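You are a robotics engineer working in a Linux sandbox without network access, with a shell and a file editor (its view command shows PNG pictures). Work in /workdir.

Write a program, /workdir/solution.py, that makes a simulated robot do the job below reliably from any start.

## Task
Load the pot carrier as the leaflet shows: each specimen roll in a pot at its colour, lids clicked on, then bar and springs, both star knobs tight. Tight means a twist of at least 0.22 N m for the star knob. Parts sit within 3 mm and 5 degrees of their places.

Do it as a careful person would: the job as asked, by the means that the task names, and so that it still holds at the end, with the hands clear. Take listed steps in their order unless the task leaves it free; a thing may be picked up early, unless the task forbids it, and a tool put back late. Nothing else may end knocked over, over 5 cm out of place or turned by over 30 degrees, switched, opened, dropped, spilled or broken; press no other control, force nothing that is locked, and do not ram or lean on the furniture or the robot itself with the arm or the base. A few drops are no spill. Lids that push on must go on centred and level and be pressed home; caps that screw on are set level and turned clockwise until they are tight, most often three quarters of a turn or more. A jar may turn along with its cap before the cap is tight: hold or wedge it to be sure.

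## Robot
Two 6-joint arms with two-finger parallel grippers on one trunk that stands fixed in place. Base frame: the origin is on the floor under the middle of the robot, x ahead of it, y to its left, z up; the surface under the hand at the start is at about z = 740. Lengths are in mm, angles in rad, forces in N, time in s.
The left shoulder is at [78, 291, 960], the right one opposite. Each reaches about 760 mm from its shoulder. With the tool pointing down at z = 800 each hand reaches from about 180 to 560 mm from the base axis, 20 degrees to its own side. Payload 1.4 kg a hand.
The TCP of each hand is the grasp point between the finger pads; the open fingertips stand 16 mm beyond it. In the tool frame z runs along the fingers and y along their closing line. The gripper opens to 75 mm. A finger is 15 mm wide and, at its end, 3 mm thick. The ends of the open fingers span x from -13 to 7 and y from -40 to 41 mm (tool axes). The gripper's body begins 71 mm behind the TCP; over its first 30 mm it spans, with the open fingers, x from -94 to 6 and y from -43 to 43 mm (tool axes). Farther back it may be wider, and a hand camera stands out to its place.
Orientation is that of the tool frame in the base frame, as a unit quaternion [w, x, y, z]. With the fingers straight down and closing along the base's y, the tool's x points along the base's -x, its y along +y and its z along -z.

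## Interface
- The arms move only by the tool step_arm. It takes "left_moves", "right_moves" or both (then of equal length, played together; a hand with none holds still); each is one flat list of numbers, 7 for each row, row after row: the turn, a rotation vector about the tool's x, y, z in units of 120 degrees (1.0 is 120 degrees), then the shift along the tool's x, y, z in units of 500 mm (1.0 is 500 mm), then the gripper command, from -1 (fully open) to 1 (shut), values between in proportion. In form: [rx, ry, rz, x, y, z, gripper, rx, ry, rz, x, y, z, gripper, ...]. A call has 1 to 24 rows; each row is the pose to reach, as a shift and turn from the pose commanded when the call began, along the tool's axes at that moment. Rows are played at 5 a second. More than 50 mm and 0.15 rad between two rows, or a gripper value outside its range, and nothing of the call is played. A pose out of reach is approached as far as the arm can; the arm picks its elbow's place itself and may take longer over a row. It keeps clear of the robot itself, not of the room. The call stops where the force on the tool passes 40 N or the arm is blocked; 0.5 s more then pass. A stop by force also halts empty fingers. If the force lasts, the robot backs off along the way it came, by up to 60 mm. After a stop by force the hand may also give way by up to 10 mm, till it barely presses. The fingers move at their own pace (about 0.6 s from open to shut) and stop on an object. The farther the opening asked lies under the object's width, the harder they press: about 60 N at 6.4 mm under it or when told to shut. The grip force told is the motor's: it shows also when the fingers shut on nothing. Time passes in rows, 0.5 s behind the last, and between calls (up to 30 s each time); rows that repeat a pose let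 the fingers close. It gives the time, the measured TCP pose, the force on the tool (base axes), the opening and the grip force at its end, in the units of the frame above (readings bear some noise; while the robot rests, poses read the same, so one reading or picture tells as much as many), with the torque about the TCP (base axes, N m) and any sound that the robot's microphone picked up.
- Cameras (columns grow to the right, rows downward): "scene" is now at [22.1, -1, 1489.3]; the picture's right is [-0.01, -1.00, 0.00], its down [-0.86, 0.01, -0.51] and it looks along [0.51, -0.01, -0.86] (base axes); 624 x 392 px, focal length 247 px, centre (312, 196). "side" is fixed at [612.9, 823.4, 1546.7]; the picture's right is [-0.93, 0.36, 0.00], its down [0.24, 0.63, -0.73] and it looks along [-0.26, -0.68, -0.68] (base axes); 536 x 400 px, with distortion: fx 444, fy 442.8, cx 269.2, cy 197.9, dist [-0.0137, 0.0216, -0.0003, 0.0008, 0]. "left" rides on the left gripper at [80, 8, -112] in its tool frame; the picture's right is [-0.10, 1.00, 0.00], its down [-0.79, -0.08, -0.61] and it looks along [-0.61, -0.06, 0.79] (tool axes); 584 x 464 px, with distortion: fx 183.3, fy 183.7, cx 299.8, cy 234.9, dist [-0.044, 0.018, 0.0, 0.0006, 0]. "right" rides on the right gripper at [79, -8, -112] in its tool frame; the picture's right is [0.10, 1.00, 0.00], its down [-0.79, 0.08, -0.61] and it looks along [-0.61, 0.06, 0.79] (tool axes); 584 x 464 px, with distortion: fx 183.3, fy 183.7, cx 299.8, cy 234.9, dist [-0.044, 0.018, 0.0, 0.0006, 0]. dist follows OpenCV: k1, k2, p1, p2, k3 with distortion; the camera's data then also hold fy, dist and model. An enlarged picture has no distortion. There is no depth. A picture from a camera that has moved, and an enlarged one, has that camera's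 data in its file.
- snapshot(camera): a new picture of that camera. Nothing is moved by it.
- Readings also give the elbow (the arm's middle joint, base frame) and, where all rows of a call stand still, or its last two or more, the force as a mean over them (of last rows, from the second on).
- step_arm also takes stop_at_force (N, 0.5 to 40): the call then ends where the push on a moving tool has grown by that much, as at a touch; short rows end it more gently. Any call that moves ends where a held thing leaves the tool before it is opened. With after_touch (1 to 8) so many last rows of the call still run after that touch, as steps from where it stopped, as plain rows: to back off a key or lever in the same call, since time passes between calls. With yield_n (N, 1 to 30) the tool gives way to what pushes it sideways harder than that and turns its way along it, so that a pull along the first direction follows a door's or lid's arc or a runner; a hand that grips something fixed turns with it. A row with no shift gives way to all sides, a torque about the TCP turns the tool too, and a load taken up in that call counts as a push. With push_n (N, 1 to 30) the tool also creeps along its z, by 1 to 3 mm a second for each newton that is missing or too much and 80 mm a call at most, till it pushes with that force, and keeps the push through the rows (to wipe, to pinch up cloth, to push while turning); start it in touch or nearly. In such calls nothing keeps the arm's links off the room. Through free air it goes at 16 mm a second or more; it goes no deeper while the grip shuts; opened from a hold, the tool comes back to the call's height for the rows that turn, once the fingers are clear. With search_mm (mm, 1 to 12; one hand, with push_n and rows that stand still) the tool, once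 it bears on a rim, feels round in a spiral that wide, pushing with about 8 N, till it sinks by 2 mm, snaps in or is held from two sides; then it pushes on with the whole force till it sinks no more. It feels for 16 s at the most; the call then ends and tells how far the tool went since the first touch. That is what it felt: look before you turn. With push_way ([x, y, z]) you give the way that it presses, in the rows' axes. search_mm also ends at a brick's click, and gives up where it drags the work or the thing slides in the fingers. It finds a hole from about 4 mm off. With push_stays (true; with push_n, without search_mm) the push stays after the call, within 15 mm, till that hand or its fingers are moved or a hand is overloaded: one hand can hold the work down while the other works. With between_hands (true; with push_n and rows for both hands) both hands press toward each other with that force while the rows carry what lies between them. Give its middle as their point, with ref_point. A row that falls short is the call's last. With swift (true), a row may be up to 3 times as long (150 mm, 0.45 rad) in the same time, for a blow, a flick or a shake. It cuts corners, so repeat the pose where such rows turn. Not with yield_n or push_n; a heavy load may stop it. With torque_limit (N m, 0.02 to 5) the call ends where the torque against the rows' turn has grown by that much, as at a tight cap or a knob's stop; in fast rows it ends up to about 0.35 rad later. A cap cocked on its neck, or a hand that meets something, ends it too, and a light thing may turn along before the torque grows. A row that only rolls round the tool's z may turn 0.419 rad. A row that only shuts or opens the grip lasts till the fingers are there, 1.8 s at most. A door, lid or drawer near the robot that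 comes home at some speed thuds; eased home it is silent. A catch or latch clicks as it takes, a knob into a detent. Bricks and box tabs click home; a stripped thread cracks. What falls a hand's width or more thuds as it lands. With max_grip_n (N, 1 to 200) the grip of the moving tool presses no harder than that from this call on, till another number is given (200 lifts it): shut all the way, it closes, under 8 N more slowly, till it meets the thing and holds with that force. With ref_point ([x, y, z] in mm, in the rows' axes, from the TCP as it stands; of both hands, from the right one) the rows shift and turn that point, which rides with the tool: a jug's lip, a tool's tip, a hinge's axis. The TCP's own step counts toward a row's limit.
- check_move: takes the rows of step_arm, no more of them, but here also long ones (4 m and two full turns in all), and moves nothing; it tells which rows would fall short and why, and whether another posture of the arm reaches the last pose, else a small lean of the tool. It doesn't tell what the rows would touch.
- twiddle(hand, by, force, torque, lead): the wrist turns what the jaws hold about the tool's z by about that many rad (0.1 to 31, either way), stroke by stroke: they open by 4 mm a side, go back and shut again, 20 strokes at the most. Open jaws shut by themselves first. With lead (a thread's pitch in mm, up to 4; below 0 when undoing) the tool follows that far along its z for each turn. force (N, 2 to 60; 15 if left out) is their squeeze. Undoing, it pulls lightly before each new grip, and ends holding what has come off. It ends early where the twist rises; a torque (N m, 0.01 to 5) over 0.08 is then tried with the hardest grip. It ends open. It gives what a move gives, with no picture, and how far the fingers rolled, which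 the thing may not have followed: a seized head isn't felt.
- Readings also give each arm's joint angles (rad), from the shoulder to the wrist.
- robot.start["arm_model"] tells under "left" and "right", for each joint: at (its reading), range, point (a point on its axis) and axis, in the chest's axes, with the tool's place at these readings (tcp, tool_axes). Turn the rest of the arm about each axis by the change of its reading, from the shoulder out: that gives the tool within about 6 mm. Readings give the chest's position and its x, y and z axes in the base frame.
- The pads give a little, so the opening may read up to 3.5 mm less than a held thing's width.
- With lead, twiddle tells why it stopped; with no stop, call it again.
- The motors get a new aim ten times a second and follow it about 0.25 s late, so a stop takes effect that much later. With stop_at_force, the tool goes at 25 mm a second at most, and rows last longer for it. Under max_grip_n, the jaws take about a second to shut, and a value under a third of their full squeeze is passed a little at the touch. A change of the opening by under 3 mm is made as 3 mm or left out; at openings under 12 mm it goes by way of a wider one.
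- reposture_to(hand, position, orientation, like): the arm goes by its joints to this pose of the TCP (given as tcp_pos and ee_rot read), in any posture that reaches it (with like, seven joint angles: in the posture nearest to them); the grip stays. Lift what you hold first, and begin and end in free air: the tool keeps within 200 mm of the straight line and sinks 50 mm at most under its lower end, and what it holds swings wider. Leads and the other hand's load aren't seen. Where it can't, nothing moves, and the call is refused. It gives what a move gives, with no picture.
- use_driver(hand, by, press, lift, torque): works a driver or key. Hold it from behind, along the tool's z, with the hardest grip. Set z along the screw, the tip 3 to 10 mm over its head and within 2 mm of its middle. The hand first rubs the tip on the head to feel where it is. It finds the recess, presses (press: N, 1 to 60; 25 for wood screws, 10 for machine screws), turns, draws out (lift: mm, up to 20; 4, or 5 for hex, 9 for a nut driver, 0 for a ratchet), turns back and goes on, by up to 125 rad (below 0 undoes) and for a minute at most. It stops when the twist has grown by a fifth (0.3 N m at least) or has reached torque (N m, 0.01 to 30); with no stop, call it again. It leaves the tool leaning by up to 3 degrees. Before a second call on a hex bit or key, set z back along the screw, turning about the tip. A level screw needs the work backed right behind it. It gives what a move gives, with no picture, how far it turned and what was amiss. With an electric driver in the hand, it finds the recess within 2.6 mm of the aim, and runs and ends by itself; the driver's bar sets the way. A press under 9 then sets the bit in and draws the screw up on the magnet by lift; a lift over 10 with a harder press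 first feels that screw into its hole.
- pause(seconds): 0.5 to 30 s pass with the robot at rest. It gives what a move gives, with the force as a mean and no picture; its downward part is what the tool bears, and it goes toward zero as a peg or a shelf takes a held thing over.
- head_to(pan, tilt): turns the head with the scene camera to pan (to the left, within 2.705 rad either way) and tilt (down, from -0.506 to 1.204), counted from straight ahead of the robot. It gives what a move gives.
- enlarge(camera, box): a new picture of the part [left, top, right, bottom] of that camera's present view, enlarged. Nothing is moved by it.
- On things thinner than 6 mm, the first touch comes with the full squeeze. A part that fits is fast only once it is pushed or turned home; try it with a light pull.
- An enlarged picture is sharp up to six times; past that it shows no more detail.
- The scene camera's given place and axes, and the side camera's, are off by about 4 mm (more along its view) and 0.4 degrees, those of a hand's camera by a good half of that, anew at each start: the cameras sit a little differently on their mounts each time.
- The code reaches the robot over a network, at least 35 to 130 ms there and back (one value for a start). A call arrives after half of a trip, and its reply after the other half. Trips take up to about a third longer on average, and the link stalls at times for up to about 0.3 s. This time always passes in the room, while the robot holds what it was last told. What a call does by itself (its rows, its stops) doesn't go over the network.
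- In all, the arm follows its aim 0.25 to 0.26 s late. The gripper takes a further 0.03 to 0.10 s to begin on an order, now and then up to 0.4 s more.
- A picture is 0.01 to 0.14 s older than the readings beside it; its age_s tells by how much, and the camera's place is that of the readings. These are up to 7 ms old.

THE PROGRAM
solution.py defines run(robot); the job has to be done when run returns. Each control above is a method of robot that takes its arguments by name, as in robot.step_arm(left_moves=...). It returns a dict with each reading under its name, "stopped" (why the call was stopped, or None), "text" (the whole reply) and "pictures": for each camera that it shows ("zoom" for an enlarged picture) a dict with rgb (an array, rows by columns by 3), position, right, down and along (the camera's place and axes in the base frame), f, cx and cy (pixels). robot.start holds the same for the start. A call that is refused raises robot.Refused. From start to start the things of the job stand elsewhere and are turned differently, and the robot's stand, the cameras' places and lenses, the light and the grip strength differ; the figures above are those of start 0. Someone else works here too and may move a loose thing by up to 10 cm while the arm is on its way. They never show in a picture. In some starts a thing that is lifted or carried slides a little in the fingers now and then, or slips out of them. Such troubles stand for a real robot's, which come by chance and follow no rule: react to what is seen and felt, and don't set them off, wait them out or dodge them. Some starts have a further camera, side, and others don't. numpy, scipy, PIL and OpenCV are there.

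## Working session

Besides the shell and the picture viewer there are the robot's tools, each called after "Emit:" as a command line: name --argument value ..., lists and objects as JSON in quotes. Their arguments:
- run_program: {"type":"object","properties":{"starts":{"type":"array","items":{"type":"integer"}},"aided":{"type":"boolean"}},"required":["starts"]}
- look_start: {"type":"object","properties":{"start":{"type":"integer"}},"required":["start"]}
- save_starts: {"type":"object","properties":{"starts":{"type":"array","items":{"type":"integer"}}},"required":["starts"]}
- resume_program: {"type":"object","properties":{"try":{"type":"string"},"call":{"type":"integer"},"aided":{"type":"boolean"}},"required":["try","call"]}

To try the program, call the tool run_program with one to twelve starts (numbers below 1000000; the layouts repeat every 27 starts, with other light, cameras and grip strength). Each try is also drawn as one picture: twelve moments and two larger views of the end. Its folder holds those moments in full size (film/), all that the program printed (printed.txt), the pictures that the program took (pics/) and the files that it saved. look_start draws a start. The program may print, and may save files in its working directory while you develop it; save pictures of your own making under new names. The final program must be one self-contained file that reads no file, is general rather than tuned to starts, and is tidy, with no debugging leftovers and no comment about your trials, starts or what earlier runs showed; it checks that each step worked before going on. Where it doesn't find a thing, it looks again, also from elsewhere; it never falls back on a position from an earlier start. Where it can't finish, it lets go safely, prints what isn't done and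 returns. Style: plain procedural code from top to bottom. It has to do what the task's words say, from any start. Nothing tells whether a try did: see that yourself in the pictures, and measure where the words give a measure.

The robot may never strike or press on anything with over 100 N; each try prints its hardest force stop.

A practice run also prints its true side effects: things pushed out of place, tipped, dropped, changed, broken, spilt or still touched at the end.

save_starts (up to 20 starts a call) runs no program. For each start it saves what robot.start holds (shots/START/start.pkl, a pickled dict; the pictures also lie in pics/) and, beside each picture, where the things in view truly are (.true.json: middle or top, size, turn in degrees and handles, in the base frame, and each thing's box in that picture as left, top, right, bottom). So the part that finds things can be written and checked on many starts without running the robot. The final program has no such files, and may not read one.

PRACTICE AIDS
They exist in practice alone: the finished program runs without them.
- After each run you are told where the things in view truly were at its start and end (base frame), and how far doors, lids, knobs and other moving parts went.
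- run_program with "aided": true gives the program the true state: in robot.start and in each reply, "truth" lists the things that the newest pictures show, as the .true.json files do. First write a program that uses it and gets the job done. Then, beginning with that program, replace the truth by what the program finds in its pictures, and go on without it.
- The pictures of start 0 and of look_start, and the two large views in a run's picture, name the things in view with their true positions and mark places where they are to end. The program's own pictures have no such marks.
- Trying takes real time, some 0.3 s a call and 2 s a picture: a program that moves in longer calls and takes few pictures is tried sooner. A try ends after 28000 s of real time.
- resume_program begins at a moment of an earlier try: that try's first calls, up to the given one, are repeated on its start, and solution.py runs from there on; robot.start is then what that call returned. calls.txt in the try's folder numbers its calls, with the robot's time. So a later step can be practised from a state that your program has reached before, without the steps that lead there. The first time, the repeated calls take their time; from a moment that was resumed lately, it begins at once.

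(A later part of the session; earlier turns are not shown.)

```bash
cd /workdir && cat src/i_job.py
```

```text
# ----------------------------------------------------------------------------
# The job, step by step as on the leaflet; x tells the place along the carrier
# ----------------------------------------------------------------------------

ROLL_RELEASE = 39.0  # height of a roll over the pot's foot when the fingers are near the rim
THREADED = 134.0  # height of the bar over the bench when it has just caught the posts
BAR_PLAY = [0.6, 0.6, 2, 0.01, 0.012, 0.003]  # how it may lie on them
MOST_TURNS = 12
TRIES_PER_STEP = 8

loaded = {}  # the part at each (kind, x)
fastened = set()  # the places of lids that have clicked, of the bar once it is down, and of knobs that are tight


def effort(name):
    """Price of taking a part where it lies."""
    kind = things[name]["kind"]
    return cheapest(grips_at(relief(name, with_pots=kind == "lid"), kind, where(name), 12)) + len(failed_holds.get(name, []))


def easiest(names):
    """Of several like parts, the one that is easiest to take; one that has fallen over comes last."""
    return min(names, key=lambda name: effort(name) + 50 * (tilt_of(name) > 18))


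def fetch(names, goal, rise):
    """Take one of these round parts in a way that suits its goal, moving it first if need be; returns hand and part."""
    name = easiest(names)
    kind = things[name]["kind"]
    for _ in range(6):
        price, hand, grip, stop = plan_carry(name, goal, rise)
        if DEBUG: log('fetch', name, middle_of(name), round(tilt_of(name)), round(price, 2), hand, grip and np.degrees([wrap(grip[0] - bearing(hand, where(name)[:3, 3])), grip[1]]).round(), stop is not None and (stop[:3, 3], stop[:3, 2]))
        limit = effort(name) - 8 * (tilt_of(name) > 90) if np.isfinite(price) else np.inf
        dragging = kind == "lid" and limit > 2.5 and lies_flat(name) and plan_drag(name, limit + 0.5)
        require(dragging or np.isfinite(price), f"the {name} is out of reach")
        if dragging:
            drag(name, *dragging)
            continue
        pick(hand, name, lambda: grip_pose(kind, where(name), *grip))
        if stop is None:
            return hand, name
        set_down(hand, name, stop)
        failed_holds[name].pop()
    raise RuntimeError(f"the {name} cannot be brought to its place")


def seat(parent, point, yaw):
    """An upright pose at a point of another part."""
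    return pose(turn(2, yaw), apply(where(parent), point))


def confirm(hand, name, place):
    """Count a part as loaded once a camera shows it in its place; one that sits askew there is loose again."""
    found = shows(look_at(hand, name)[1])
    if not found:
        park(hand)
        found = shows(look_from_head_at(name))
    if DEBUG: log('placed', name, found, value(name)[:3], np.degrees(value(name)[3:]), link['reply']['time_s'])
    if not found:
        put(name, None, shift(z=6) @ where(name), [4, 4, 8, 0.1, 0.1, 0.03])
    require(found, f"the {name} is not in its place")
    loaded[place] = name


def put_in(names, parent, point, rim, push=1.5):
    """Fetch a round part and lower it past a rim to a point of another; returns the hand, the part and its yaw."""
    hand, name = fetch(names, apply(where(parent), point), rim + 4)
    yaws, prices = yaw_prices(hand, name, apply(where(parent), point), rim + 4)
    insert(hand, name, lambda: seat(parent, point, yaws[prices.argmin()]), rim, push)
    return hand, name, yaws[prices.argmin()]


def draw_out_lids():
    """Draw nearer the far lids to which the arm has to reach across the rings, before pots stand in those."""
    rings = apply(where("carrier"), block(RING_X, [0], [0]))
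    for name in loose("lid"):
        place = middle_of(name)
        way = np.linspace(shoulder(nearer_hand(place)), place, 50)
        if np.linalg.norm((way[:, None] - rings)[..., :2], axis=-1).min() < 55 and len(failed_holds.get(name, [])) < 3:
            dragging = effort(name) > 2.5 and lies_flat(name) and plan_drag(name, effort(name))
            if dragging:
                drag(name, *dragging)


def load_pot(x):
    draw_out_lids()
    point = [x, 0, PLATE_TOP]
    hand, name, yaw = put_in(loose("pot"), "carrier", point, RING_TOP - PLATE_TOP)
    let_go(hand, name, "carrier", seat("carrier", point, yaw), ON_TABLE * 0.6)
    confirm(hand, name, ("pot", x))


def load_roll(x):
    """Lower the roll of the label's colour into a pot until the fingers are at its rim, let it settle, and look into the pot."""
    pot, colour = loaded["pot", x], things["carrier"]["colours"][RING_X.index(x)]
    hand, name, yaw = put_in([colour + " roll"], pot, [0, 0, ROLL_RELEASE], SIZE["pot"][1] - ROLL_RELEASE, push=0)
    let_go(hand, name, pot, seat(pot, [0, 0, ROLL_SEAT], yaw), ON_TABLE * 2)
    things[name]["shapes"] = []
    park(hand)
    view = look_from_head([apply(where(pot), [0, 0, 70])], 110)[0]
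    mouth = apply(where(pot), np.vstack([circle(radius, SIZE["pot"][1]) for radius in (3, 7, 11)]))
    strength, seen = colour_at(view, to_pixels(view, apply(inverse(camera_frame(view)[0]), mouth)))
    if DEBUG: log('placed', name, seen, round(float(strength), 2), link['reply']['time_s'])
    if seen != colour or strength < 0.03:
        lose(name)
    require(name in things, f"the {name} is not in its pot")
    loaded["roll", x] = name


def load_lid(x):
    pot, point = loaded["pot", x], [0, 0, LID_SEAT + 2]
    snaps = link["snaps"]
    hand, name, yaw = put_in(loose("lid"), pot, point, SIZE["pot"][1] - point[2])
    clicked = holds(hand, name) and press_home(hand, snaps)
    aside = np.linalg.norm((where(name) - where(pot))[:2, 3])
    require(clicked or aside < 4 or not holds(hand, name), f"the {name} slides off its pot")
    let_go(hand, name, pot, seat(pot, [0, 0, LID_SEAT], yaw), [0.5, 0.5, 2, 0.02, 0.02, 0])
    things[pot]["shapes"] = things[pot]["shapes"][-1:]
    if clicked:
        loaded["lid", x] = name
        fastened.add(("lid", x))
    else:
        confirm(hand, name, ("lid", x))
    if DEBUG: clicked and log('placed', name, 'clicked', link['reply']['time_s'])


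def press_lid(x):
    """Press a lid that lies on its pot with the shut fingertips, in the posture that spares the wrist most."""
    name = loaded["lid", x]
    options = touch_options(relief(name), apply(where(name), [0, 0, SIZE["lid"][1]]))
    require(options, f"the {name} is out of reach")
    _, hand, tool = min(options, key=lambda option: option[0] + 20 * np.abs(levers(option[1], joints_for(*option[1:]))[3:5, 2]).max())
    snaps = link["snaps"]
    touch(hand, name, tool)
    if press_home(hand, snaps):
        fastened.add(("lid", x))
    lift_off(hand)
    require(("lid", x) in fastened, f"the {name} does not click")


def lower_bar(x):
    """Jiggle the threaded bar down past the step under the posts' threads, unless it is held at too great a cant, and let go."""
    hand, flip, _, cant = things["bar"]["plan"]
    look_at_held(hand, "bar", apply(where("carrier"), THREADED * UP))
    if holds(hand, "bar"):
        require(height_over("bar", over_posts(THREADED, cant, flip)) < 7, "the bar has not caught both posts")
        if cant < 0.09:
            jiggle(hand, 5, 13)
            slide(hand, carrying(hand, "bar", over_posts(BAR_SEAT + 1, cant / 2, flip)), 3, free=False)
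        if DEBUG: log('   bar down', height_over("bar", over_posts(BAR_SEAT, 0, flip)), arms[hand]['opening'], link['reply'][hand + '_wrist_force'])
    let_go(hand, "bar", "carrier", over_posts(BAR_SEAT, 0, 0), BAR_PLAY)
    loaded["bar", x] = "bar"


def load_bar(x):
    hand, flip, lean, cant = things["bar"]["plan"] = plan_bar()
    pick(hand, "bar", lambda: bar_grip(flip, lean))
    insert(hand, "bar", lambda: over_posts(THREADED, cant, flip), POST_TOP - THREADED)
    lower_bar(x)


def bar_heights(x):
    """How high the head sees the two ends of the bar over their seats; a bar that is not on its posts is loose again."""
    for hand in SIDE:
        park(hand)
    put("bar", "carrier", shift(z=BAR_SEAT), BAR_PLAY)
    view, support = look_from_head([middle_of("bar")], 190)
    moves = [pose(turn(1, (left - right) / np.ptp(POST_X)), (left + right) / 2 * UP) for left, right in block(*[range(0, 46, 9)] * 2)]
    if support["bar"][1] < 0.85 and refit([view], "bar", moves, BAR_PLAY):
        support = look_from_head([middle_of("bar")], 190)[1]
    heights = apply(where("bar"), block(POST_X, [0], [0]))[:, 2] - TABLE - BAR_SEAT
    if DEBUG: log('placed bar', np.round(support['bar'], 2), heights, link['reply']['time_s'])
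    if support["bar"][1] < 0.6 or heights.max() > POST_TOP - BAR_SEAT - 3:
        put(loaded.pop(("bar", x)), None, where("bar"), [4, 4, 8, 0.1, 0.05, 0.03])
        raise RuntimeError("the bar is not on its posts")
    return heights


def seat_bar(x):
    """See that the bar is down; where it hangs on the posts, take it again, level it and lower it anew."""
    if bar_heights(x).max() > 7:
        hand, flip, lean, cant = things["bar"]["plan"]
        tool_for = lambda: where("bar") @ pose(turn(0, cant) @ turn(2, flip)) @ pinch(GRIP["bar"][0] * UP, 0, lean)
        come_over(hand, "bar", lambda: tool_for() @ shift(z=-BACK_OFF), GRIP["bar"][1])
        settle(hand, tool_for() @ shift(z=-16))
        slide(hand, tool_for(), free=False)
        set_grip(hand, 0, max_grip_n=GRIP["bar"][2])
        require(holds(hand, "bar"), "the fingers missed the bar")
        take_hold(hand, loaded.pop(("bar", x)))
        slide(hand, carrying(hand, "bar", over_posts(THREADED - 1, cant, flip)), 3, free=False)
        lower_bar(x)
        require(bar_heights(x).max() < 7, "the bar does not come down")
    fastened.add(("bar", x))


def load_spring(x):
    point = [x, 0, SPRING_SEAT]
    hand, name, yaw = put_in(loose("spring"), "carrier", point, POST_TOP - SPRING_SEAT)
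    let_go(hand, name, "carrier", seat("carrier", point, yaw), [1, 1, 1, 0, 0, 0])
    confirm(hand, name, ("spring", x))


def load_knob(x):
    """Set a knob on its post and start it on the thread."""
    point, rim = [x, 0, THREAD_START], POST_TOP - THREAD_START
    hand, name = fetch(loose("knob"), apply(where("carrier"), point), rim + 4)
    yaws, prices = yaw_prices(hand, name, apply(where("carrier"), point), rim + 4)
    last, first = yaws[easy_run(prices, prices.min() + 1.2)[0]], yaws[easy_run(prices, prices.min() + 0.3)[1]]
    insert(hand, name, lambda: seat("carrier", point, first), rim)
    if holds(hand, name):
        turn_clockwise(hand, lambda yaw: carrying(hand, name, seat("carrier", point, yaw)), first, last)
    let_go(hand, name, "carrier", seat("carrier", point, 0), [0.4, 0.4, 2, 0, 0, 0])
    confirm(hand, name, ("knob", x))


def tighten_knob(x):
    """Turn a knob down stroke by stroke, until it resists and has come down on its spring."""
    name = loaded["knob", x]
    hand, lean, last, first = plan_strokes(name)
    tool_at = lambda yaw: pinch(where(name)[:3, 3] + GRIP["knob"][0] * UP, yaw, lean)
    come_over(hand, name, lambda: tool_at(first) @ shift(z=-BACK_OFF), GRIP["knob"][1])
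    tight = False
    for _ in range(int(MOST_TURNS * 2 * np.pi / max(first - last, 0.5))):
        settle(hand, tool_at(first), 1.0)
        set_grip(hand, 0, max_grip_n=GRIP["knob"][2])
        require(holds(hand, name), f"the fingers missed the {name}")
        tight = turn_clockwise(hand, tool_at, first, last)
        if DEBUG: tight and overtighten(hand, tool_at, last, x)
        open_hand(hand, GRIP["knob"][1])
        if tight:
            break
        follow(hand, [tool_at(yaw) for yaw in np.linspace(last, first, int((first - last) / 0.12) + 2)])
        loosen(name, [0.1, 0.1, 0.6, 0, 0, 0])
        look_at(hand, name)
        if DEBUG: log('   knob height', round(where(name)[2, 3] - TABLE, 2))
    slide(hand, where(hand) @ shift(z=-BACK_OFF))
    loosen(name, [0.1, 0.1, 0.6, 0, 0, 0])
    look_at(hand, name)
    if DEBUG: log('tightened', name, tight, round(where(name)[2, 3] - TABLE, 2), link['reply']['time_s'])
    require(tight and where(name)[2, 3] - TABLE < KNOB_SEAT + 2.5, f"the {name} does not come down tight")
    fastened.add(("knob", x))


def steps_left():
    """What remains to be done, in order: the function for each step, its place and what it is about."""
    steps = []
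    for kind, places, load, fasten in (("pot", RING_X[::-1], load_pot, None), ("roll", RING_X, load_roll, None),
                                       ("lid", RING_X, load_lid, press_lid), ("bar", [0], load_bar, seat_bar),
                                       ("spring", POST_X, load_spring, None), ("knob", POST_X, load_knob, tighten_knob)):
        for number, x in enumerate(places, 1):
            if (kind, x) not in loaded:
                steps.append((load, x, f"{kind} {number} of {len(places)} is not loaded"))
            if fasten and (kind, x) not in fastened:
                steps.append((fasten, x, f"{kind} {number} of {len(places)} is not fastened"))
    return steps


def free_hands():
    """Put back what a hand still carries, note what it has lost, and let go of anything else."""
    for hand in SIDE:
        for name in [name for name in PARTS if name in things and things[name]["parent"] == hand]:
            if holds(hand, name):
                lift_off(hand)
                set_down(hand, name, plan_return(hand, name))
            else:
                arms[hand]["load"] = 0.0
                lose(name)
        if arms[hand]["asked"] == 0 and arms[hand]["opening"] > 5:
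            open_hand(hand, min(arms[hand]["opening"] + 14, WIDEST))
            slide(hand, where(hand) @ shift(z=-BACK_OFF))


def report():
    """Look at the carrier a last time, and say what is not done."""
    undone = [step[2] for step in steps_left()]
    if not undone:
        support = look_from_head([apply(where("carrier"), [0, 0, 80])], 200)[1]
        undone = [f"the {name} does not show in its place" for name in loaded.values() if not shows(support[name])]
    if DEBUG: undone = undone[:2]
    print("Not done: " + "; ".join(undone) if undone else "The carrier is loaded.")


def run(robot):
    for memory in (room, failed_holds, last_seen, loaded, fastened):
        memory.clear()
    connect(robot)
    if DEBUG: resume(robot)
    mishaps, unsure = [], True
    while steps_left() and mishaps.count(steps_left()[0]) < TRIES_PER_STEP:
        step, x, _ = steps_left()[0]
        try:
            if unsure:
                free_hands()
                survey()
                unsure = False
            step(x)
            if DEBUG: checkpoint(step.__name__ + str(int(x)))
            if DEBUG: STOP_AFTER == step.__name__ + str(int(x)) and mishaps.extend([steps_left()[0]] * 99)
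        except Exception as trouble:
            print("Mishap:", trouble)
            if DEBUG: log('MISHAP', trouble, link['reply']['time_s'], COUNT, '' if type(trouble) is RuntimeError else 'CRASH ' + traceback.format_exc())
            mishaps.append(steps_left()[0])
            unsure = True
    try:
        free_hands()
        for hand in SIDE:
            park(hand)
    except Exception as trouble:
        print("Could not clear the hands:", trouble)
    report()
```

```bash
cd /workdir && cat src/a_geometry.py src/f_motion.py
```

```text
import itertools

import cv2
import numpy as np
from scipy.sparse import csr_matrix
from scipy.sparse.csgraph import dijkstra
from scipy.spatial import KDTree
from scipy.spatial.transform import Rotation

cv2.setNumThreads(1)


def require(condition, trouble):
    """Break off the present step unless a condition holds."""
    if not condition:
        raise RuntimeError(trouble)


# ----------------------------------------------------------------------------
# Frames and arm kinematics (mm, rad)
# ----------------------------------------------------------------------------

SIDE = {"left": 1, "right": -1}
TABLE = 740.0
UP = np.array([0.0, 0.0, 1.0])
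POINT_DOWN = np.diag([-1.0, 1.0, -1.0])
LINKS = np.array([[20, 0, 0], [0, 0, 264], [245, 0, 60], [0, 0, -74.07], [0, 0, 0], [-44, 0, -166.23]])
JOINT_AXES = (2, 1, 1, 1, 0, 2)
STRAIGHT = -np.arctan2(LINKS[2, 0], LINKS[2, 2])  # elbow angle of the stretched arm
LEAST_BEND = 0.42  # with the elbow straighter than this, readings of pose and force are at times far off
JOINT_LOW = np.array([-2.5, -1.536, STRAIGHT + 0.08, -3.107, -1.536, -2.059])
JOINT_HIGH = np.array([2.5, 2.059, 1.483, -0.035, 1.536, 2.059])


def turn(axis, angle):
    c, s = np.cos(angle), np.sin(angle)
    if axis == 0:
        return np.array([[1, 0, 0], [0, c, -s], [0, s, c]])
    if axis == 1:
        return np.array([[c, 0, s], [0, 1, 0], [-s, 0, c]])
    return np.array([[c, -s, 0], [s, c, 0], [0, 0, 1]])


def pose(rotation=np.eye(3), position=(0, 0, 0)):
    result = np.eye(4)
    result[:3, :3], result[:3, 3] = rotation, position
    return result


def shift(x=0.0, y=0.0, z=0.0):
    return pose(position=(x, y, z))


def inverse(frame):
    return pose(frame[:3, :3].T, -frame[:3, :3].T @ frame[:3, 3])


def apply(frame, points):
    return np.asarray(points, float) @ frame[:3, :3].T + frame[:3, 3]


def unit(vector):
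    return vector / (np.linalg.norm(vector, axis=-1, keepdims=True) + 1e-12)


def rotation_of(vector):
    return cv2.Rodrigues(np.array(vector, float))[0]


def vector_of(rotation):
    return Rotation.from_matrix(rotation).as_rotvec()


def small_pose(values):
    return pose(rotation_of(values[3:]), values[:3])


def wrap(angle):
    return (angle + np.pi) % (2 * np.pi) - np.pi


def poses_between(first, second, step, angle=0.12):
    """Poses on the straight way from first to second, at most step mm and this angle apart."""
    twist, way = vector_of(first[:3, :3].T @ second[:3, :3]), second[:3, 3] - first[:3, 3]
    count = max(1, int(np.ceil(max(np.linalg.norm(way) / step, np.linalg.norm(twist) / angle))))
    return [pose(second[:3, :3] @ rotation_of(-left * twist), second[:3, 3] - left * way) for left in np.arange(count)[::-1] / count]


def shoulder(hand):
    return np.array([60.0, 300.0 * SIDE[hand], 960.0])


def distance_from(hand, point):
    """How far a place is from the upright axis of an arm."""
    return np.linalg.norm(point[:2] - shoulder(hand)[:2])


def nearer_hand(point):
    return min(SIDE, key=lambda hand: distance_from(hand, point))


def bearing(hand, point):
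    """Direction in which the arm has to swing to point at a place."""
    return np.arctan2(point[1] - shoulder(hand)[1], point[0] - shoulder(hand)[0])


def chain(hand, q):
    """Tool pose, and a point on and the direction of each joint's axis."""
    point, rotation, points, axes = shoulder(hand), np.eye(3), [], []
    for angle, axis, link in zip(q, JOINT_AXES, LINKS):
        points.append(point)
        axes.append(rotation[:, axis])
        rotation = rotation @ turn(axis, angle)
        point = point + rotation @ link
    return pose(rotation @ POINT_DOWN, point), np.array(points), np.array(axes)


def forward(hand, q):
    return chain(hand, q)[0]


def solve_joints(hand, tool):
    """Joint angles for a tool pose, or None where the arm is too short."""
    rotation = tool[:3, :3] @ POINT_DOWN
    wrist = tool[:3, 3] - rotation @ LINKS[5] - shoulder(hand)
    yaw = np.arctan2(wrist[1], wrist[0])
    local = turn(2, -yaw) @ rotation
    pitch = np.arctan2(local[0, 2], local[2, 2])
    reach = turn(2, -yaw) @ wrist - turn(1, pitch) @ LINKS[3] - LINKS[0]
    upper, lower = LINKS[1, 2], np.hypot(LINKS[2, 0], LINKS[2, 2])
    cosine = (reach @ reach - upper**2 - lower**2) / (2 * upper * lower)
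    if abs(cosine) > 1:
        return None
    bend = np.arccos(cosine)
    lift = np.arctan2(reach[0], reach[2]) - np.arctan2(lower * np.sin(bend), upper + lower * np.cos(bend))
    elbow = bend + STRAIGHT
    swing = -np.arcsin(np.clip(local[1, 2], -1, 1))
    return np.array([yaw, lift, elbow, pitch - lift - elbow, swing, np.arctan2(local[1, 0], local[1, 1])])


def joint_room(q):
    """Angle left before the nearest joint stop; negative beyond it."""
    return -1.0 if q is None else float(np.min(np.minimum(q - JOINT_LOW, JOINT_HIGH - q)))


def hand_pose(position, yaw, lean=0.0, cant=0.0):
    """Tool pointing down, leaning about its closing line towards yaw, canted about the line it faces along."""
    return pose(turn(2, yaw) @ turn(0, cant) @ turn(1, -lean) @ POINT_DOWN, position)


def gravity_torques(tool, points, axes, load):
    """Torque (N m) that the links' weight and a load (kg) put on each joint."""
    centres = np.array([(points[1] + points[2]) / 2, (points[2] + points[3]) / 2, points[3], points[4],
                        apply(tool, [-34, 0, -96]), tool[:3, 3]])
    masses = np.array([1.2, 1.0, 0.35, 0.35, 0.75, load])
    carried = masses * (np.array([1, 2, 3, 4, 5, 5]) >= np.arange(6)[:, None])
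    lever = carried @ centres - carried.sum(1)[:, None] * points
    return 9.81e-3 * (axes[:, 1] * lever[:, 0] - axes[:, 0] * lever[:, 1])


# ----------------------------------------------------------------------------
# Moving and looking
# ----------------------------------------------------------------------------

LAG = np.radians([0.17, 0.17, 0.14, 0.11, 0.08, 0.07])  # friction holds each joint at least this far behind its aim
STIFFNESS = np.array([80, 80, 80, 10, 10, 10.0])  # N m per rad
WRIST_TORQUE = 0.85  # N m; a wrist joint that has to hold much more counts as blocked
WIDEST = 75.0
HEAD_TILT = 0.97

link = {}  # the robot, the last reply with readings, and the number of snaps heard


def read_joints(reply, hand):
    angles, side = reply[hand + "_joint angles"], SIDE[hand]
    q = np.array([-side * angles[0], angles[1], angles[3] - np.pi / 2, angles[4] - np.pi / 2,
                  side * (angles[5] - np.pi / 2), side * angles[6]])
    finer = solve_joints(hand, pose(forward(hand, q)[:3, :3], reply[hand + "_tcp_pos"]))
    return q if finer is None else finer


def take_in(reply):
    link["reply"] = reply
    link["snaps"] += any(line.startswith("heard") and ("snap" in line or "click" in line) for line in reply["text"].splitlines())
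    for hand in SIDE:
        q = read_joints(reply, hand)
        if np.abs(q - arms[hand]["read"]).max() > 0.0008:
            note_joints(hand, q)
        arms[hand]["opening"] = reply[hand + "_gripper_width"]
    return reply


def connect(robot):
    link.update(robot=robot, reply=robot.start, snaps=0)
    for hand in SIDE:
        q, opening = read_joints(robot.start, hand), robot.start[hand + "_gripper_width"]
        arms[hand] = {"read": q, "q": q, "goal": q, "aim": forward(hand, q), "sag": np.zeros(6), "way": np.zeros(6),
                      "opening": opening, "asked": WIDEST, "load": 0.0}
        HAND_CAMERA[hand] = inverse(forward(hand, q)) @ make_view(hand, robot.start["pictures"][hand])["pose"]
    start_belief()


def motor_angles(hand, q):
    """The angles that the motors have to read for the joints to stand truly at q."""
    return q - joint_errors(hand, q)[0] - value((hand, "play"))


def joints_now(hand):
    return arms[hand]["q"] + joint_errors(hand, arms[hand]["q"])[0] + value((hand, "play"))


def send(hand, aims, **options):
    """Play commanded tool poses; returns the last reply."""
    arm = arms[hand]
    aims = [step for first, second in zip([arm["aim"], *aims], aims) for step in poses_between(first, second, 45, 0.14)]
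    for first in range(0, len(aims), 24):
        steps = [inverse(arm["aim"]) @ aim for aim in aims[first:first + 24]]
        rows = [[*vector_of(step[:3, :3]) / np.radians(120), *step[:3, 3] / 500, 1 - 2 * arm["asked"] / WIDEST] for step in steps]
        reply = take_in(link["robot"].step_arm(**{hand + "_moves": np.ravel(rows).tolist()}, **options))
        arm["aim"] = aims[first:first + 24][-1]
        if DEBUG: trace(hand, len(rows), options, reply)
        if reply["stopped"] or "out of reach" in reply["text"]:
            reply["stopped"] = reply["stopped"] or "out of reach"
            arm.update(aim=forward(hand, arm["read"]), goal=arm["q"], sag=np.zeros(6), way=np.zeros(6))
            break
    return reply


def levers(hand, q):
    """Joint torques per unit of force (N) and of torque (N m) that the pads exert."""
    tool, points, axes = chain(hand, q)
    return np.hstack([np.cross(axes, apply(tool, [0, 0, PAD]) - points) / 1000, axes])


def give(hand, q, push):
    """How far the aims must lie beyond the joints to bear the load and push down, aslant if the wrist is too weak."""
    per_newton = levers(hand, q)[:, :3]
    slant = np.zeros(2)
    if push * np.abs(per_newton[3:5, 2]).max() > WRIST_TORQUE:
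        slant = np.linalg.lstsq(per_newton[3:5, :2], per_newton[3:5, 2])[0] * (push - WRIST_TORQUE / np.abs(per_newton[3:5, 2]).max())
    return per_newton @ [*slant, 9.81 * arms[hand]["load"] - push] / STIFFNESS


def drive(hand, path, free=True, push=0.0):
    """Take the motors through these angles, pushing down with a force; in free air their sag is learnt anew."""
    arm, aims, last = arms[hand], [], arms[hand]["q"] if free else arms[hand]["goal"]
    for goal in path:
        arm["way"] = np.clip(arm["way"] + 0.55 * (goal - last) / LAG, -1, 1)
        aim = goal + arm["sag"] + LAG * arm["way"] + give(hand, goal, push)
        aims.append(forward(hand, np.clip(aim, JOINT_LOW + 0.03, JOINT_HIGH - 0.03)))
        last = goal
    arm["goal"] = last
    reply = send(hand, [*aims, aims[-1]])
    require(not (free and reply["stopped"] and ("blocked" in reply["text"] or "its limit" in reply["text"])), f"the {hand} arm has met something")
    behind = [goal - arm["read"] for goal in path if abs(goal[0] - arm["read"][0]) > 0.012]
    if free and behind and not reply["stopped"]:
        arm["q"] = arm["read"] + BACKLASH * np.sign(behind[-1])
    if free:
        arm["sag"] = np.clip(arm["sag"] + 0.28 * (arm["goal"] - arm["q"]), -0.06, 0.06)
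    return reply


def require_arrival(hand, reply):
    require(not reply["stopped"], f"the {hand} arm was stopped on its way ({reply['stopped']})")


def glide(hand, corners, step=28):
    """Go through the air by straight stretches in joint angles, easing in and out of each."""
    path, corners = [], [joints_now(hand), *corners]
    for first, second in zip(corners, corners[1:]):
        if np.abs(second - first).max() > 0.01:
            shares = np.linspace(0, 1, len(between(first, second, step)) + 3)[1:]
            path += [motor_angles(hand, first + (second - first) * (share - 0.1 * np.sin(2 * np.pi * share))) for share in [*shares, 1]]
    if path:
        require_arrival(hand, drive(hand, path))


def follow(hand, tools, free=True, push=0.0):
    """Take the tool through these poses, as far as it can reach."""
    path = itertools.takewhile(lambda q: joint_room(q) > -0.1, (joints_for(hand, tool) for tool in tools))
    return drive(hand, [motor_angles(hand, q) for q in path] or [arms[hand]["q"]], free, push)


def aimed(hand):
    """The pose that a tool would have if nothing held it off."""
    return tool_pose(hand, arms[hand]["goal"] + joints_now(hand) - arms[hand]["q"])


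def slide(hand, tool, step=6, free=True, push=0.0):
    """Move the tool in a straight line to a pose."""
    return follow(hand, poses_between(where(hand) if free else aimed(hand), tool, step, 0.06), free, push)


def jiggle(hand, size, drop):
    """Lower the tool by a drop while it swings to and fro across the carrier, and less so along it."""
    shares, start = np.linspace(0, 1, 49)[1:], aimed(hand)
    offsets = np.c_[size / 2 * np.sin(4 * np.pi * shares), size * np.sin(12 * np.pi * shares), -drop * shares]
    follow(hand, [shift(*where("carrier")[:3, :3] @ offset) @ start for offset in offsets], free=False)


def miss(hand, tool):
    """How far (mm) the pads are from where they would be at this pose; height and turn count less."""
    error = inverse(tool @ shift(z=PAD)) @ where(hand) @ shift(z=PAD)
    return np.linalg.norm([*(tool[:3, :3] @ error[:3, 3] * [1, 1, 0.6]), *(40 * vector_of(error[:3, :3]))])


def settle(hand, tool, tolerance=0.7):
    """Move to a pose nearby, and correct until the readings agree with it."""
    for attempt in range(7):
        if miss(hand, tool) < tolerance * (1 + 0.12 * attempt):
            break
        slide(hand, tool)
    if DEBUG: log('   settle', attempt, round(miss(hand, tool), 2))
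    require(miss(hand, tool) < 7, f"the {hand} hand does not get to its place")


def set_grip(hand, opening, **options):
    arms[hand]["asked"] = opening
    return send(hand, [arms[hand]["aim"]] * (6 if options else 3), **options)


def picture(camera, box=None):
    """A new picture, or an enlarged part of one."""
    if box is None:
        view = make_view(camera, link["robot"].snapshot(camera=camera)["pictures"][camera])
    else:
        view = make_view(camera, link["robot"].enlarge(camera=camera, box=[float(edge) for edge in box])["pictures"]["zoom"])
    if camera in SIDE:
        q = solve_joints(camera, view["pose"] @ inverse(HAND_CAMERA[camera]))
        if q is not None and np.abs(q - arms[camera]["read"]).max() < 0.02:
            note_joints(camera, q)
    if DEBUG: record(view)
    return view


def box_around(view, places, radius):
    """The part of a picture, shaped like the whole, that shows these places; None if enlarging would gain little."""
    points = np.vstack([circle(radius, 0, count=12) + place for place in places])
    pixels = to_pixels(view, apply(inverse(camera_frame(view)[0]), points))
    low, high = np.clip(pixels.min(0), 0, view["size"]), np.clip(pixels.max(0), 0, view["size"])
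    size = view["size"] * max(np.max((high - low) / view["size"]), 1 / 6)
    corner = np.clip((low + high - size) / 2, 0, view["size"] - size)
    return [*corner, *(corner + size)] if size[0] < 0.75 * view["size"][0] else None


def look(hand, places, radius):
    """Fit the known parts to a hand's picture, then to an enlarged one of these places; returns them, and how well each part shows."""
    views = [picture(hand)]
    support = fit_view(views[0], list(things))
    if DEBUG: show(views[0])
    box = box_around(views[0], places, radius)
    if box is not None:
        views.append(picture(hand, box))
        closer = fit_view(views[1], list(things))
        if DEBUG: show(views[1])
        support = {name: closer[name] if closer[name][0] > 0.8 * support[name][0] else support[name] for name in support}
    if DEBUG: log('   look', views[-1]['number'], {n: tuple(np.round(s, 2).tolist()) for n, s in support.items() if s[0] > .3 and (s[1] < .6 or min(np.linalg.norm(where(n)[:3, 3] - p) for p in places) < 70)})
    return views, support


def turn_head(pan):
    if np.abs(np.array(link["reply"]["head pan, tilt"]) - [pan, HEAD_TILT]).max() > 0.03:
        take_in(link["robot"].head_to(pan=float(pan), tilt=HEAD_TILT))


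def look_from_head(places, radius):
    """Fit the known parts to an enlarged picture of these places from the head; returns it, and how well each part shows."""
    turn_head(np.arctan2(*where("carrier")[1::-1, 3]))
    view = picture("scene", box_around(picture("scene"), places, radius))
    support = fit_view(view, list(things))
    if DEBUG: show(view); log('   head', view['number'], {n: tuple(np.round(s, 2).tolist()) for n, s in support.items() if s[0] > .15 and (s[1] < .6 or things[n]['parent'] in SIDE)})
    return view, support


def travel(hand, q):
    """Go to these joint angles by a way that is clear of all that stands on the bench."""
    require(q is not None, f"the {hand} hand cannot get there")
    price, corners = plan_way(hand, joints_now(hand), q, max(arms[hand]["opening"], arms[hand]["asked"]))
    if DEBUG: log('   way', round(price, 2), corners and [forward(hand, c)[:3, 3].round().tolist() for c in corners])
    require(corners, f"the {hand} hand has no clear way")
    glide(hand, corners[1:])


def carry(hand, q):
    """Take a load to these joint angles, low over the bench if there is such a way."""
    way = None if q is None else plan_low_way(hand, tool_pose(hand, q))
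    if DEBUG: log('   low way', way and [int(t[2, 3] - TABLE) for t in way[::3]])
    if way is None:
        travel(hand, q)
    else:
        require_arrival(hand, follow(hand, way))
```

```bash
cd /workdir && cp -r src src_bak13 && grep -n "def robot_mask" -A28 src/c_estimate.py src/d_search.py src/b_models.py | head -60; grep -n "^def circle" -A6 src/*.py; grep -n "^def block" -A5 src/*.py; cat dev/plantest.py | head -70
```

```text
src/c_estimate.py:310:def robot_mask(view):
src/c_estimate.py-311-    """Pixels in which the robot's own hands, arms or platform may hide the bench."""
src/c_estimate.py-312-    if "mask" in view:
src/c_estimate.py-313-        return view["mask"]
src/c_estimate.py-314-    camera, mask = camera_frame(view)[0], np.zeros(view["size"][::-1], np.uint8)
src/c_estimate.py-315-    paint(mask, view, apply(inverse(camera), PLATFORM))
src/c_estimate.py-316-    for hand in SIDE:
src/c_estimate.py-317-        tool = inverse(camera) @ where(hand)
src/c_estimate.py-318-        for piece in gripper_pieces(arms[hand]["opening"]):
src/c_estimate.py-319-            paint(mask, view, apply(tool, piece))
src/c_estimate.py-320-        _, points, axes = chain(hand, arms[hand]["q"])
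src/c_estimate.py-321-        elbow_tip = points[2] + LINKS[2, 2] * unit(np.cross(points[3] - points[2], axes[2]))
src/c_estimate.py-322-        joints = [points[0] - 120 * UP, *points[1:3], elbow_tip, *points[3:5], apply(where(hand), HAND_CAMERA[hand][:3, 3])]
src/c_estimate.py-323-        joints = apply(inverse(camera), joints)
src/c_estimate.py-324-        for start, end, radius in zip(joints, joints[1:], (55, 58) if hand == view["camera"] else (55, 58, 62, 52, 70, 26)):
src/c_estimate.py-325-            if min(start[2], end[2]) > 60:
src/c_estimate.py-326-                paint(mask, view, np.vstack([circle(radius, 0, count=12) + joint for joint in (start, end)]))
src/c_estimate.py-327-    reach = int(2 + view["focal"][0] * 0.012)
src/c_estimate.py-328-    view["mask"] = cv2.dilate(mask, cv2.getStructuringElement(cv2.MORPH_ELLIPSE, (2 * reach + 1,) * 2))
src/c_estimate.py-329-    return view["mask"]
src/c_estimate.py-330-
src/c_estimate.py-331-
src/c_estimate.py-332-def visible_outlines(view, names):
src/c_estimate.py-333-    """The outlines of these parts as they should appear, without the samples that something hides."""
src/c_estimate.py-334-    camera, camera_rate = camera_frame(view)
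src/c_estimate.py-335-    found = []
src/c_estimate.py-336-    for name in names:
src/c_estimate.py-337-        frame, rate = frame_of(name)
src/c_estimate.py-338-        eye = apply(inverse(frame), camera[:3, 3])
src/b_models.py:22:def circle(radius, z, x=0.0, y=0.0, count=48):
src/b_models.py-23-    angles = np.arange(count) * 2 * np.pi / count
src/b_models.py-24-    return np.c_[x + radius * np.cos(angles), y + radius * np.sin(angles), np.full(count, float(z))]
src/b_models.py-25-
src/b_models.py-26-
src/b_models.py-27-def lathe(profile, x=0.0, y=0.0):
src/b_models.py-28-    return np.vstack([circle(radius, z, x, y) for radius, z in profile])
src/b_models.py:31:def block(*axes):
src/b_models.py-32-    return np.array(list(itertools.product(*axes)), float)
src/b_models.py-33-
src/b_models.py-34-
src/b_models.py-35-def shape(points, channel, sign=1, error=0.15, covers=()):
src/b_models.py-36-    """A convex outline; sign tells if the channel is higher inside (1), or may be higher on either side (0)."""
from lib import *
from lay2 import truth
import json,lib
C=json.load(open('/workdir/dev/carriers.json'))
C.setdefault('11',C['5'])
def setup(s):
    for h in SIDE: arms[h]={'load':0.,'q':np.array([2.1*SIDE[h],0,.1,-.1,0,0]),'opening':75.}
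    start_belief()
    x,y,a=C[str(s)];F=on_bench([x,y],a)
    add_thing('carrier','carrier',F,COLOURS)
    for k,t in enumerate(truth(s)):
        kind=kind_of(t['name']);add_thing('bar' if kind=='bar' else f'{kind}{k}',kind,on_bench(t['centre'],np.radians(t['yaw'])),(t['name'].split()[0],) if kind=='roll' else ())
    L=apply(inverse(F),np.dstack([BENCH,np.zeros(BENCH.shape[:2])]))
    note_clutter((((np.abs(L[...,0])<190)&(L[...,1]>150)&(L[...,1]<260))*250.))
    return F
def fake_pick(h,n,grip):
    kind=things[n]['kind'];T=grip_pose(kind,where(n),*grip);arms[h]['q']=motor_angles(h,joints_for(h,T));arms[h]['opening']=2*SIZE[kind][0]
    take_hold(h,n);arms[h]['q']=motor_angles(h,joints_for(h,shift(z=14)@T))
def fake_carry(h,n,frame,height):
    q=lifted(h,carrying(h,n,shift(z=height)@frame),12);w=q is not None and plan_low_way(h,tool_pose(h,q))
    rel=inverse(where(h))@where(n);arms[h]['load']=0;put(n,None,frame,np.zeros(6))
    if not w: return 'NOWAY'
    z=np.array([(t@rel)[2,3]-TABLE for t in w]);return f'{np.median(z):.0f}/{len(w)}'
def bend(h,T): return round(np.degrees(joints_for(h,T)[2]-STRAIGHT))
if __name__=='__main__':
  for s in eval(sys.argv[1]):
    F=setup(s);t=time.time();out=[]
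    for h in SIDE: value((h,'base'))[:2]-=float(sys.argv[2])*unit(F[:2,3])
    def drag(n,h,T,w): out.append(f"PRE{np.linalg.norm(w):.0f}b{bend(h,T)}");put(n,None,shift(*.95*w)@where(n),np.zeros(6))
    lib.drag=drag;draw_out_lids()
    for kind,z,rise in(('pot',12,22),('roll',50,46),('lid',85,11),('spring',113,35),('knob',139,9)):
        if kind=='spring' and 'bar' in things:
            try: b=plan_bar();out.append(f"bar:{b[0][0]}{np.degrees(b[2]):.0f}/{np.degrees(b[3]):.0f}b{bend(b[0],over_posts(148,b[3],b[1])@pinch(10*UP,0,b[2]))}")
            except RuntimeError: out.append('bar:INF')
            put('bar',None,F@shift(z=99),np.zeros(6))
        xs=RING_X[::-1] if kind=='pot' else RING_X if kind in('roll','lid') else POST_X
        left=loose(kind)
        for x in xs:
            if not left: break
            if kind=='roll':
                n=[n for n in left if things[n]['colours'][0]==COLOURS[RING_X.index(x)]]
                if not n: continue
                n=n[0]
            else: n=easiest(left)
            left.remove(n);goal=apply(F,[x,0,z]);txt=kind[0]+':'
            for leg in range(5):
                p,h,grip,stop=plan_carry(n,goal,rise)
                lim=effort(n) if np.isfinite(p) else np.inf;d=kind=='lid' and lim>2.5 and plan_drag(n,lim+.5)
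                if d:
                    txt+=f"[{p:.1f}]drag{np.linalg.norm(d[2]):.0f}b{bend(d[0],d[1])}t{np.degrees(np.arccos(-d[1][2,2])):.0f}>";put(n,None,shift(*.95*d[2])@where(n),np.zeros(6));continue
                txt+=f"{p:.1f}{h and h[0].upper()}{grip and round(np.degrees(grip[1]))}"
                if h and bend(h,grip_pose(kind,where(n),*grip))<27: txt+=f"b{bend(h,grip_pose(kind,where(n),*grip))}"
                if h is None: break
                fake_pick(h,n,grip)
                if stop is None:
                    y,pr=yaw_prices(h,n,goal,rise);b=bend(h,carrying(h,n,pose(turn(2,y[pr.argmin()]),goal+rise*UP)));txt+=f'B{b}' if b<27 else ''
                    txt+='!'*(fake_carry(h,n,pose(turn(2,y[pr.argmin()]),goal),rise)=='NOWAY');break
                txt+='!'*(fake_carry(h,n,stop,6)=='NOWAY')+'>'
            out.append(txt)
            put(n,None,pose(position=goal if kind!='roll' else apply(F,[x,0,14])),np.zeros(6))
    if 'knob15' in things or any(t['kind']=='knob' for t in things.values()):
        n=[k for k,t in things.items() if t['kind']=='knob'][0]
        for x in POST_X:
            put(n,None,F@shift(x=x,z=136),np.zeros(6));b=plan_strokes(n);out.append(f"st:{b[0][0]}{np.degrees(b[1]):.0f}/{np.degrees(b[3]-b[2]):.0f}")
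    print(s,round(time.time()-t),' '.join(out),flush=True)
```

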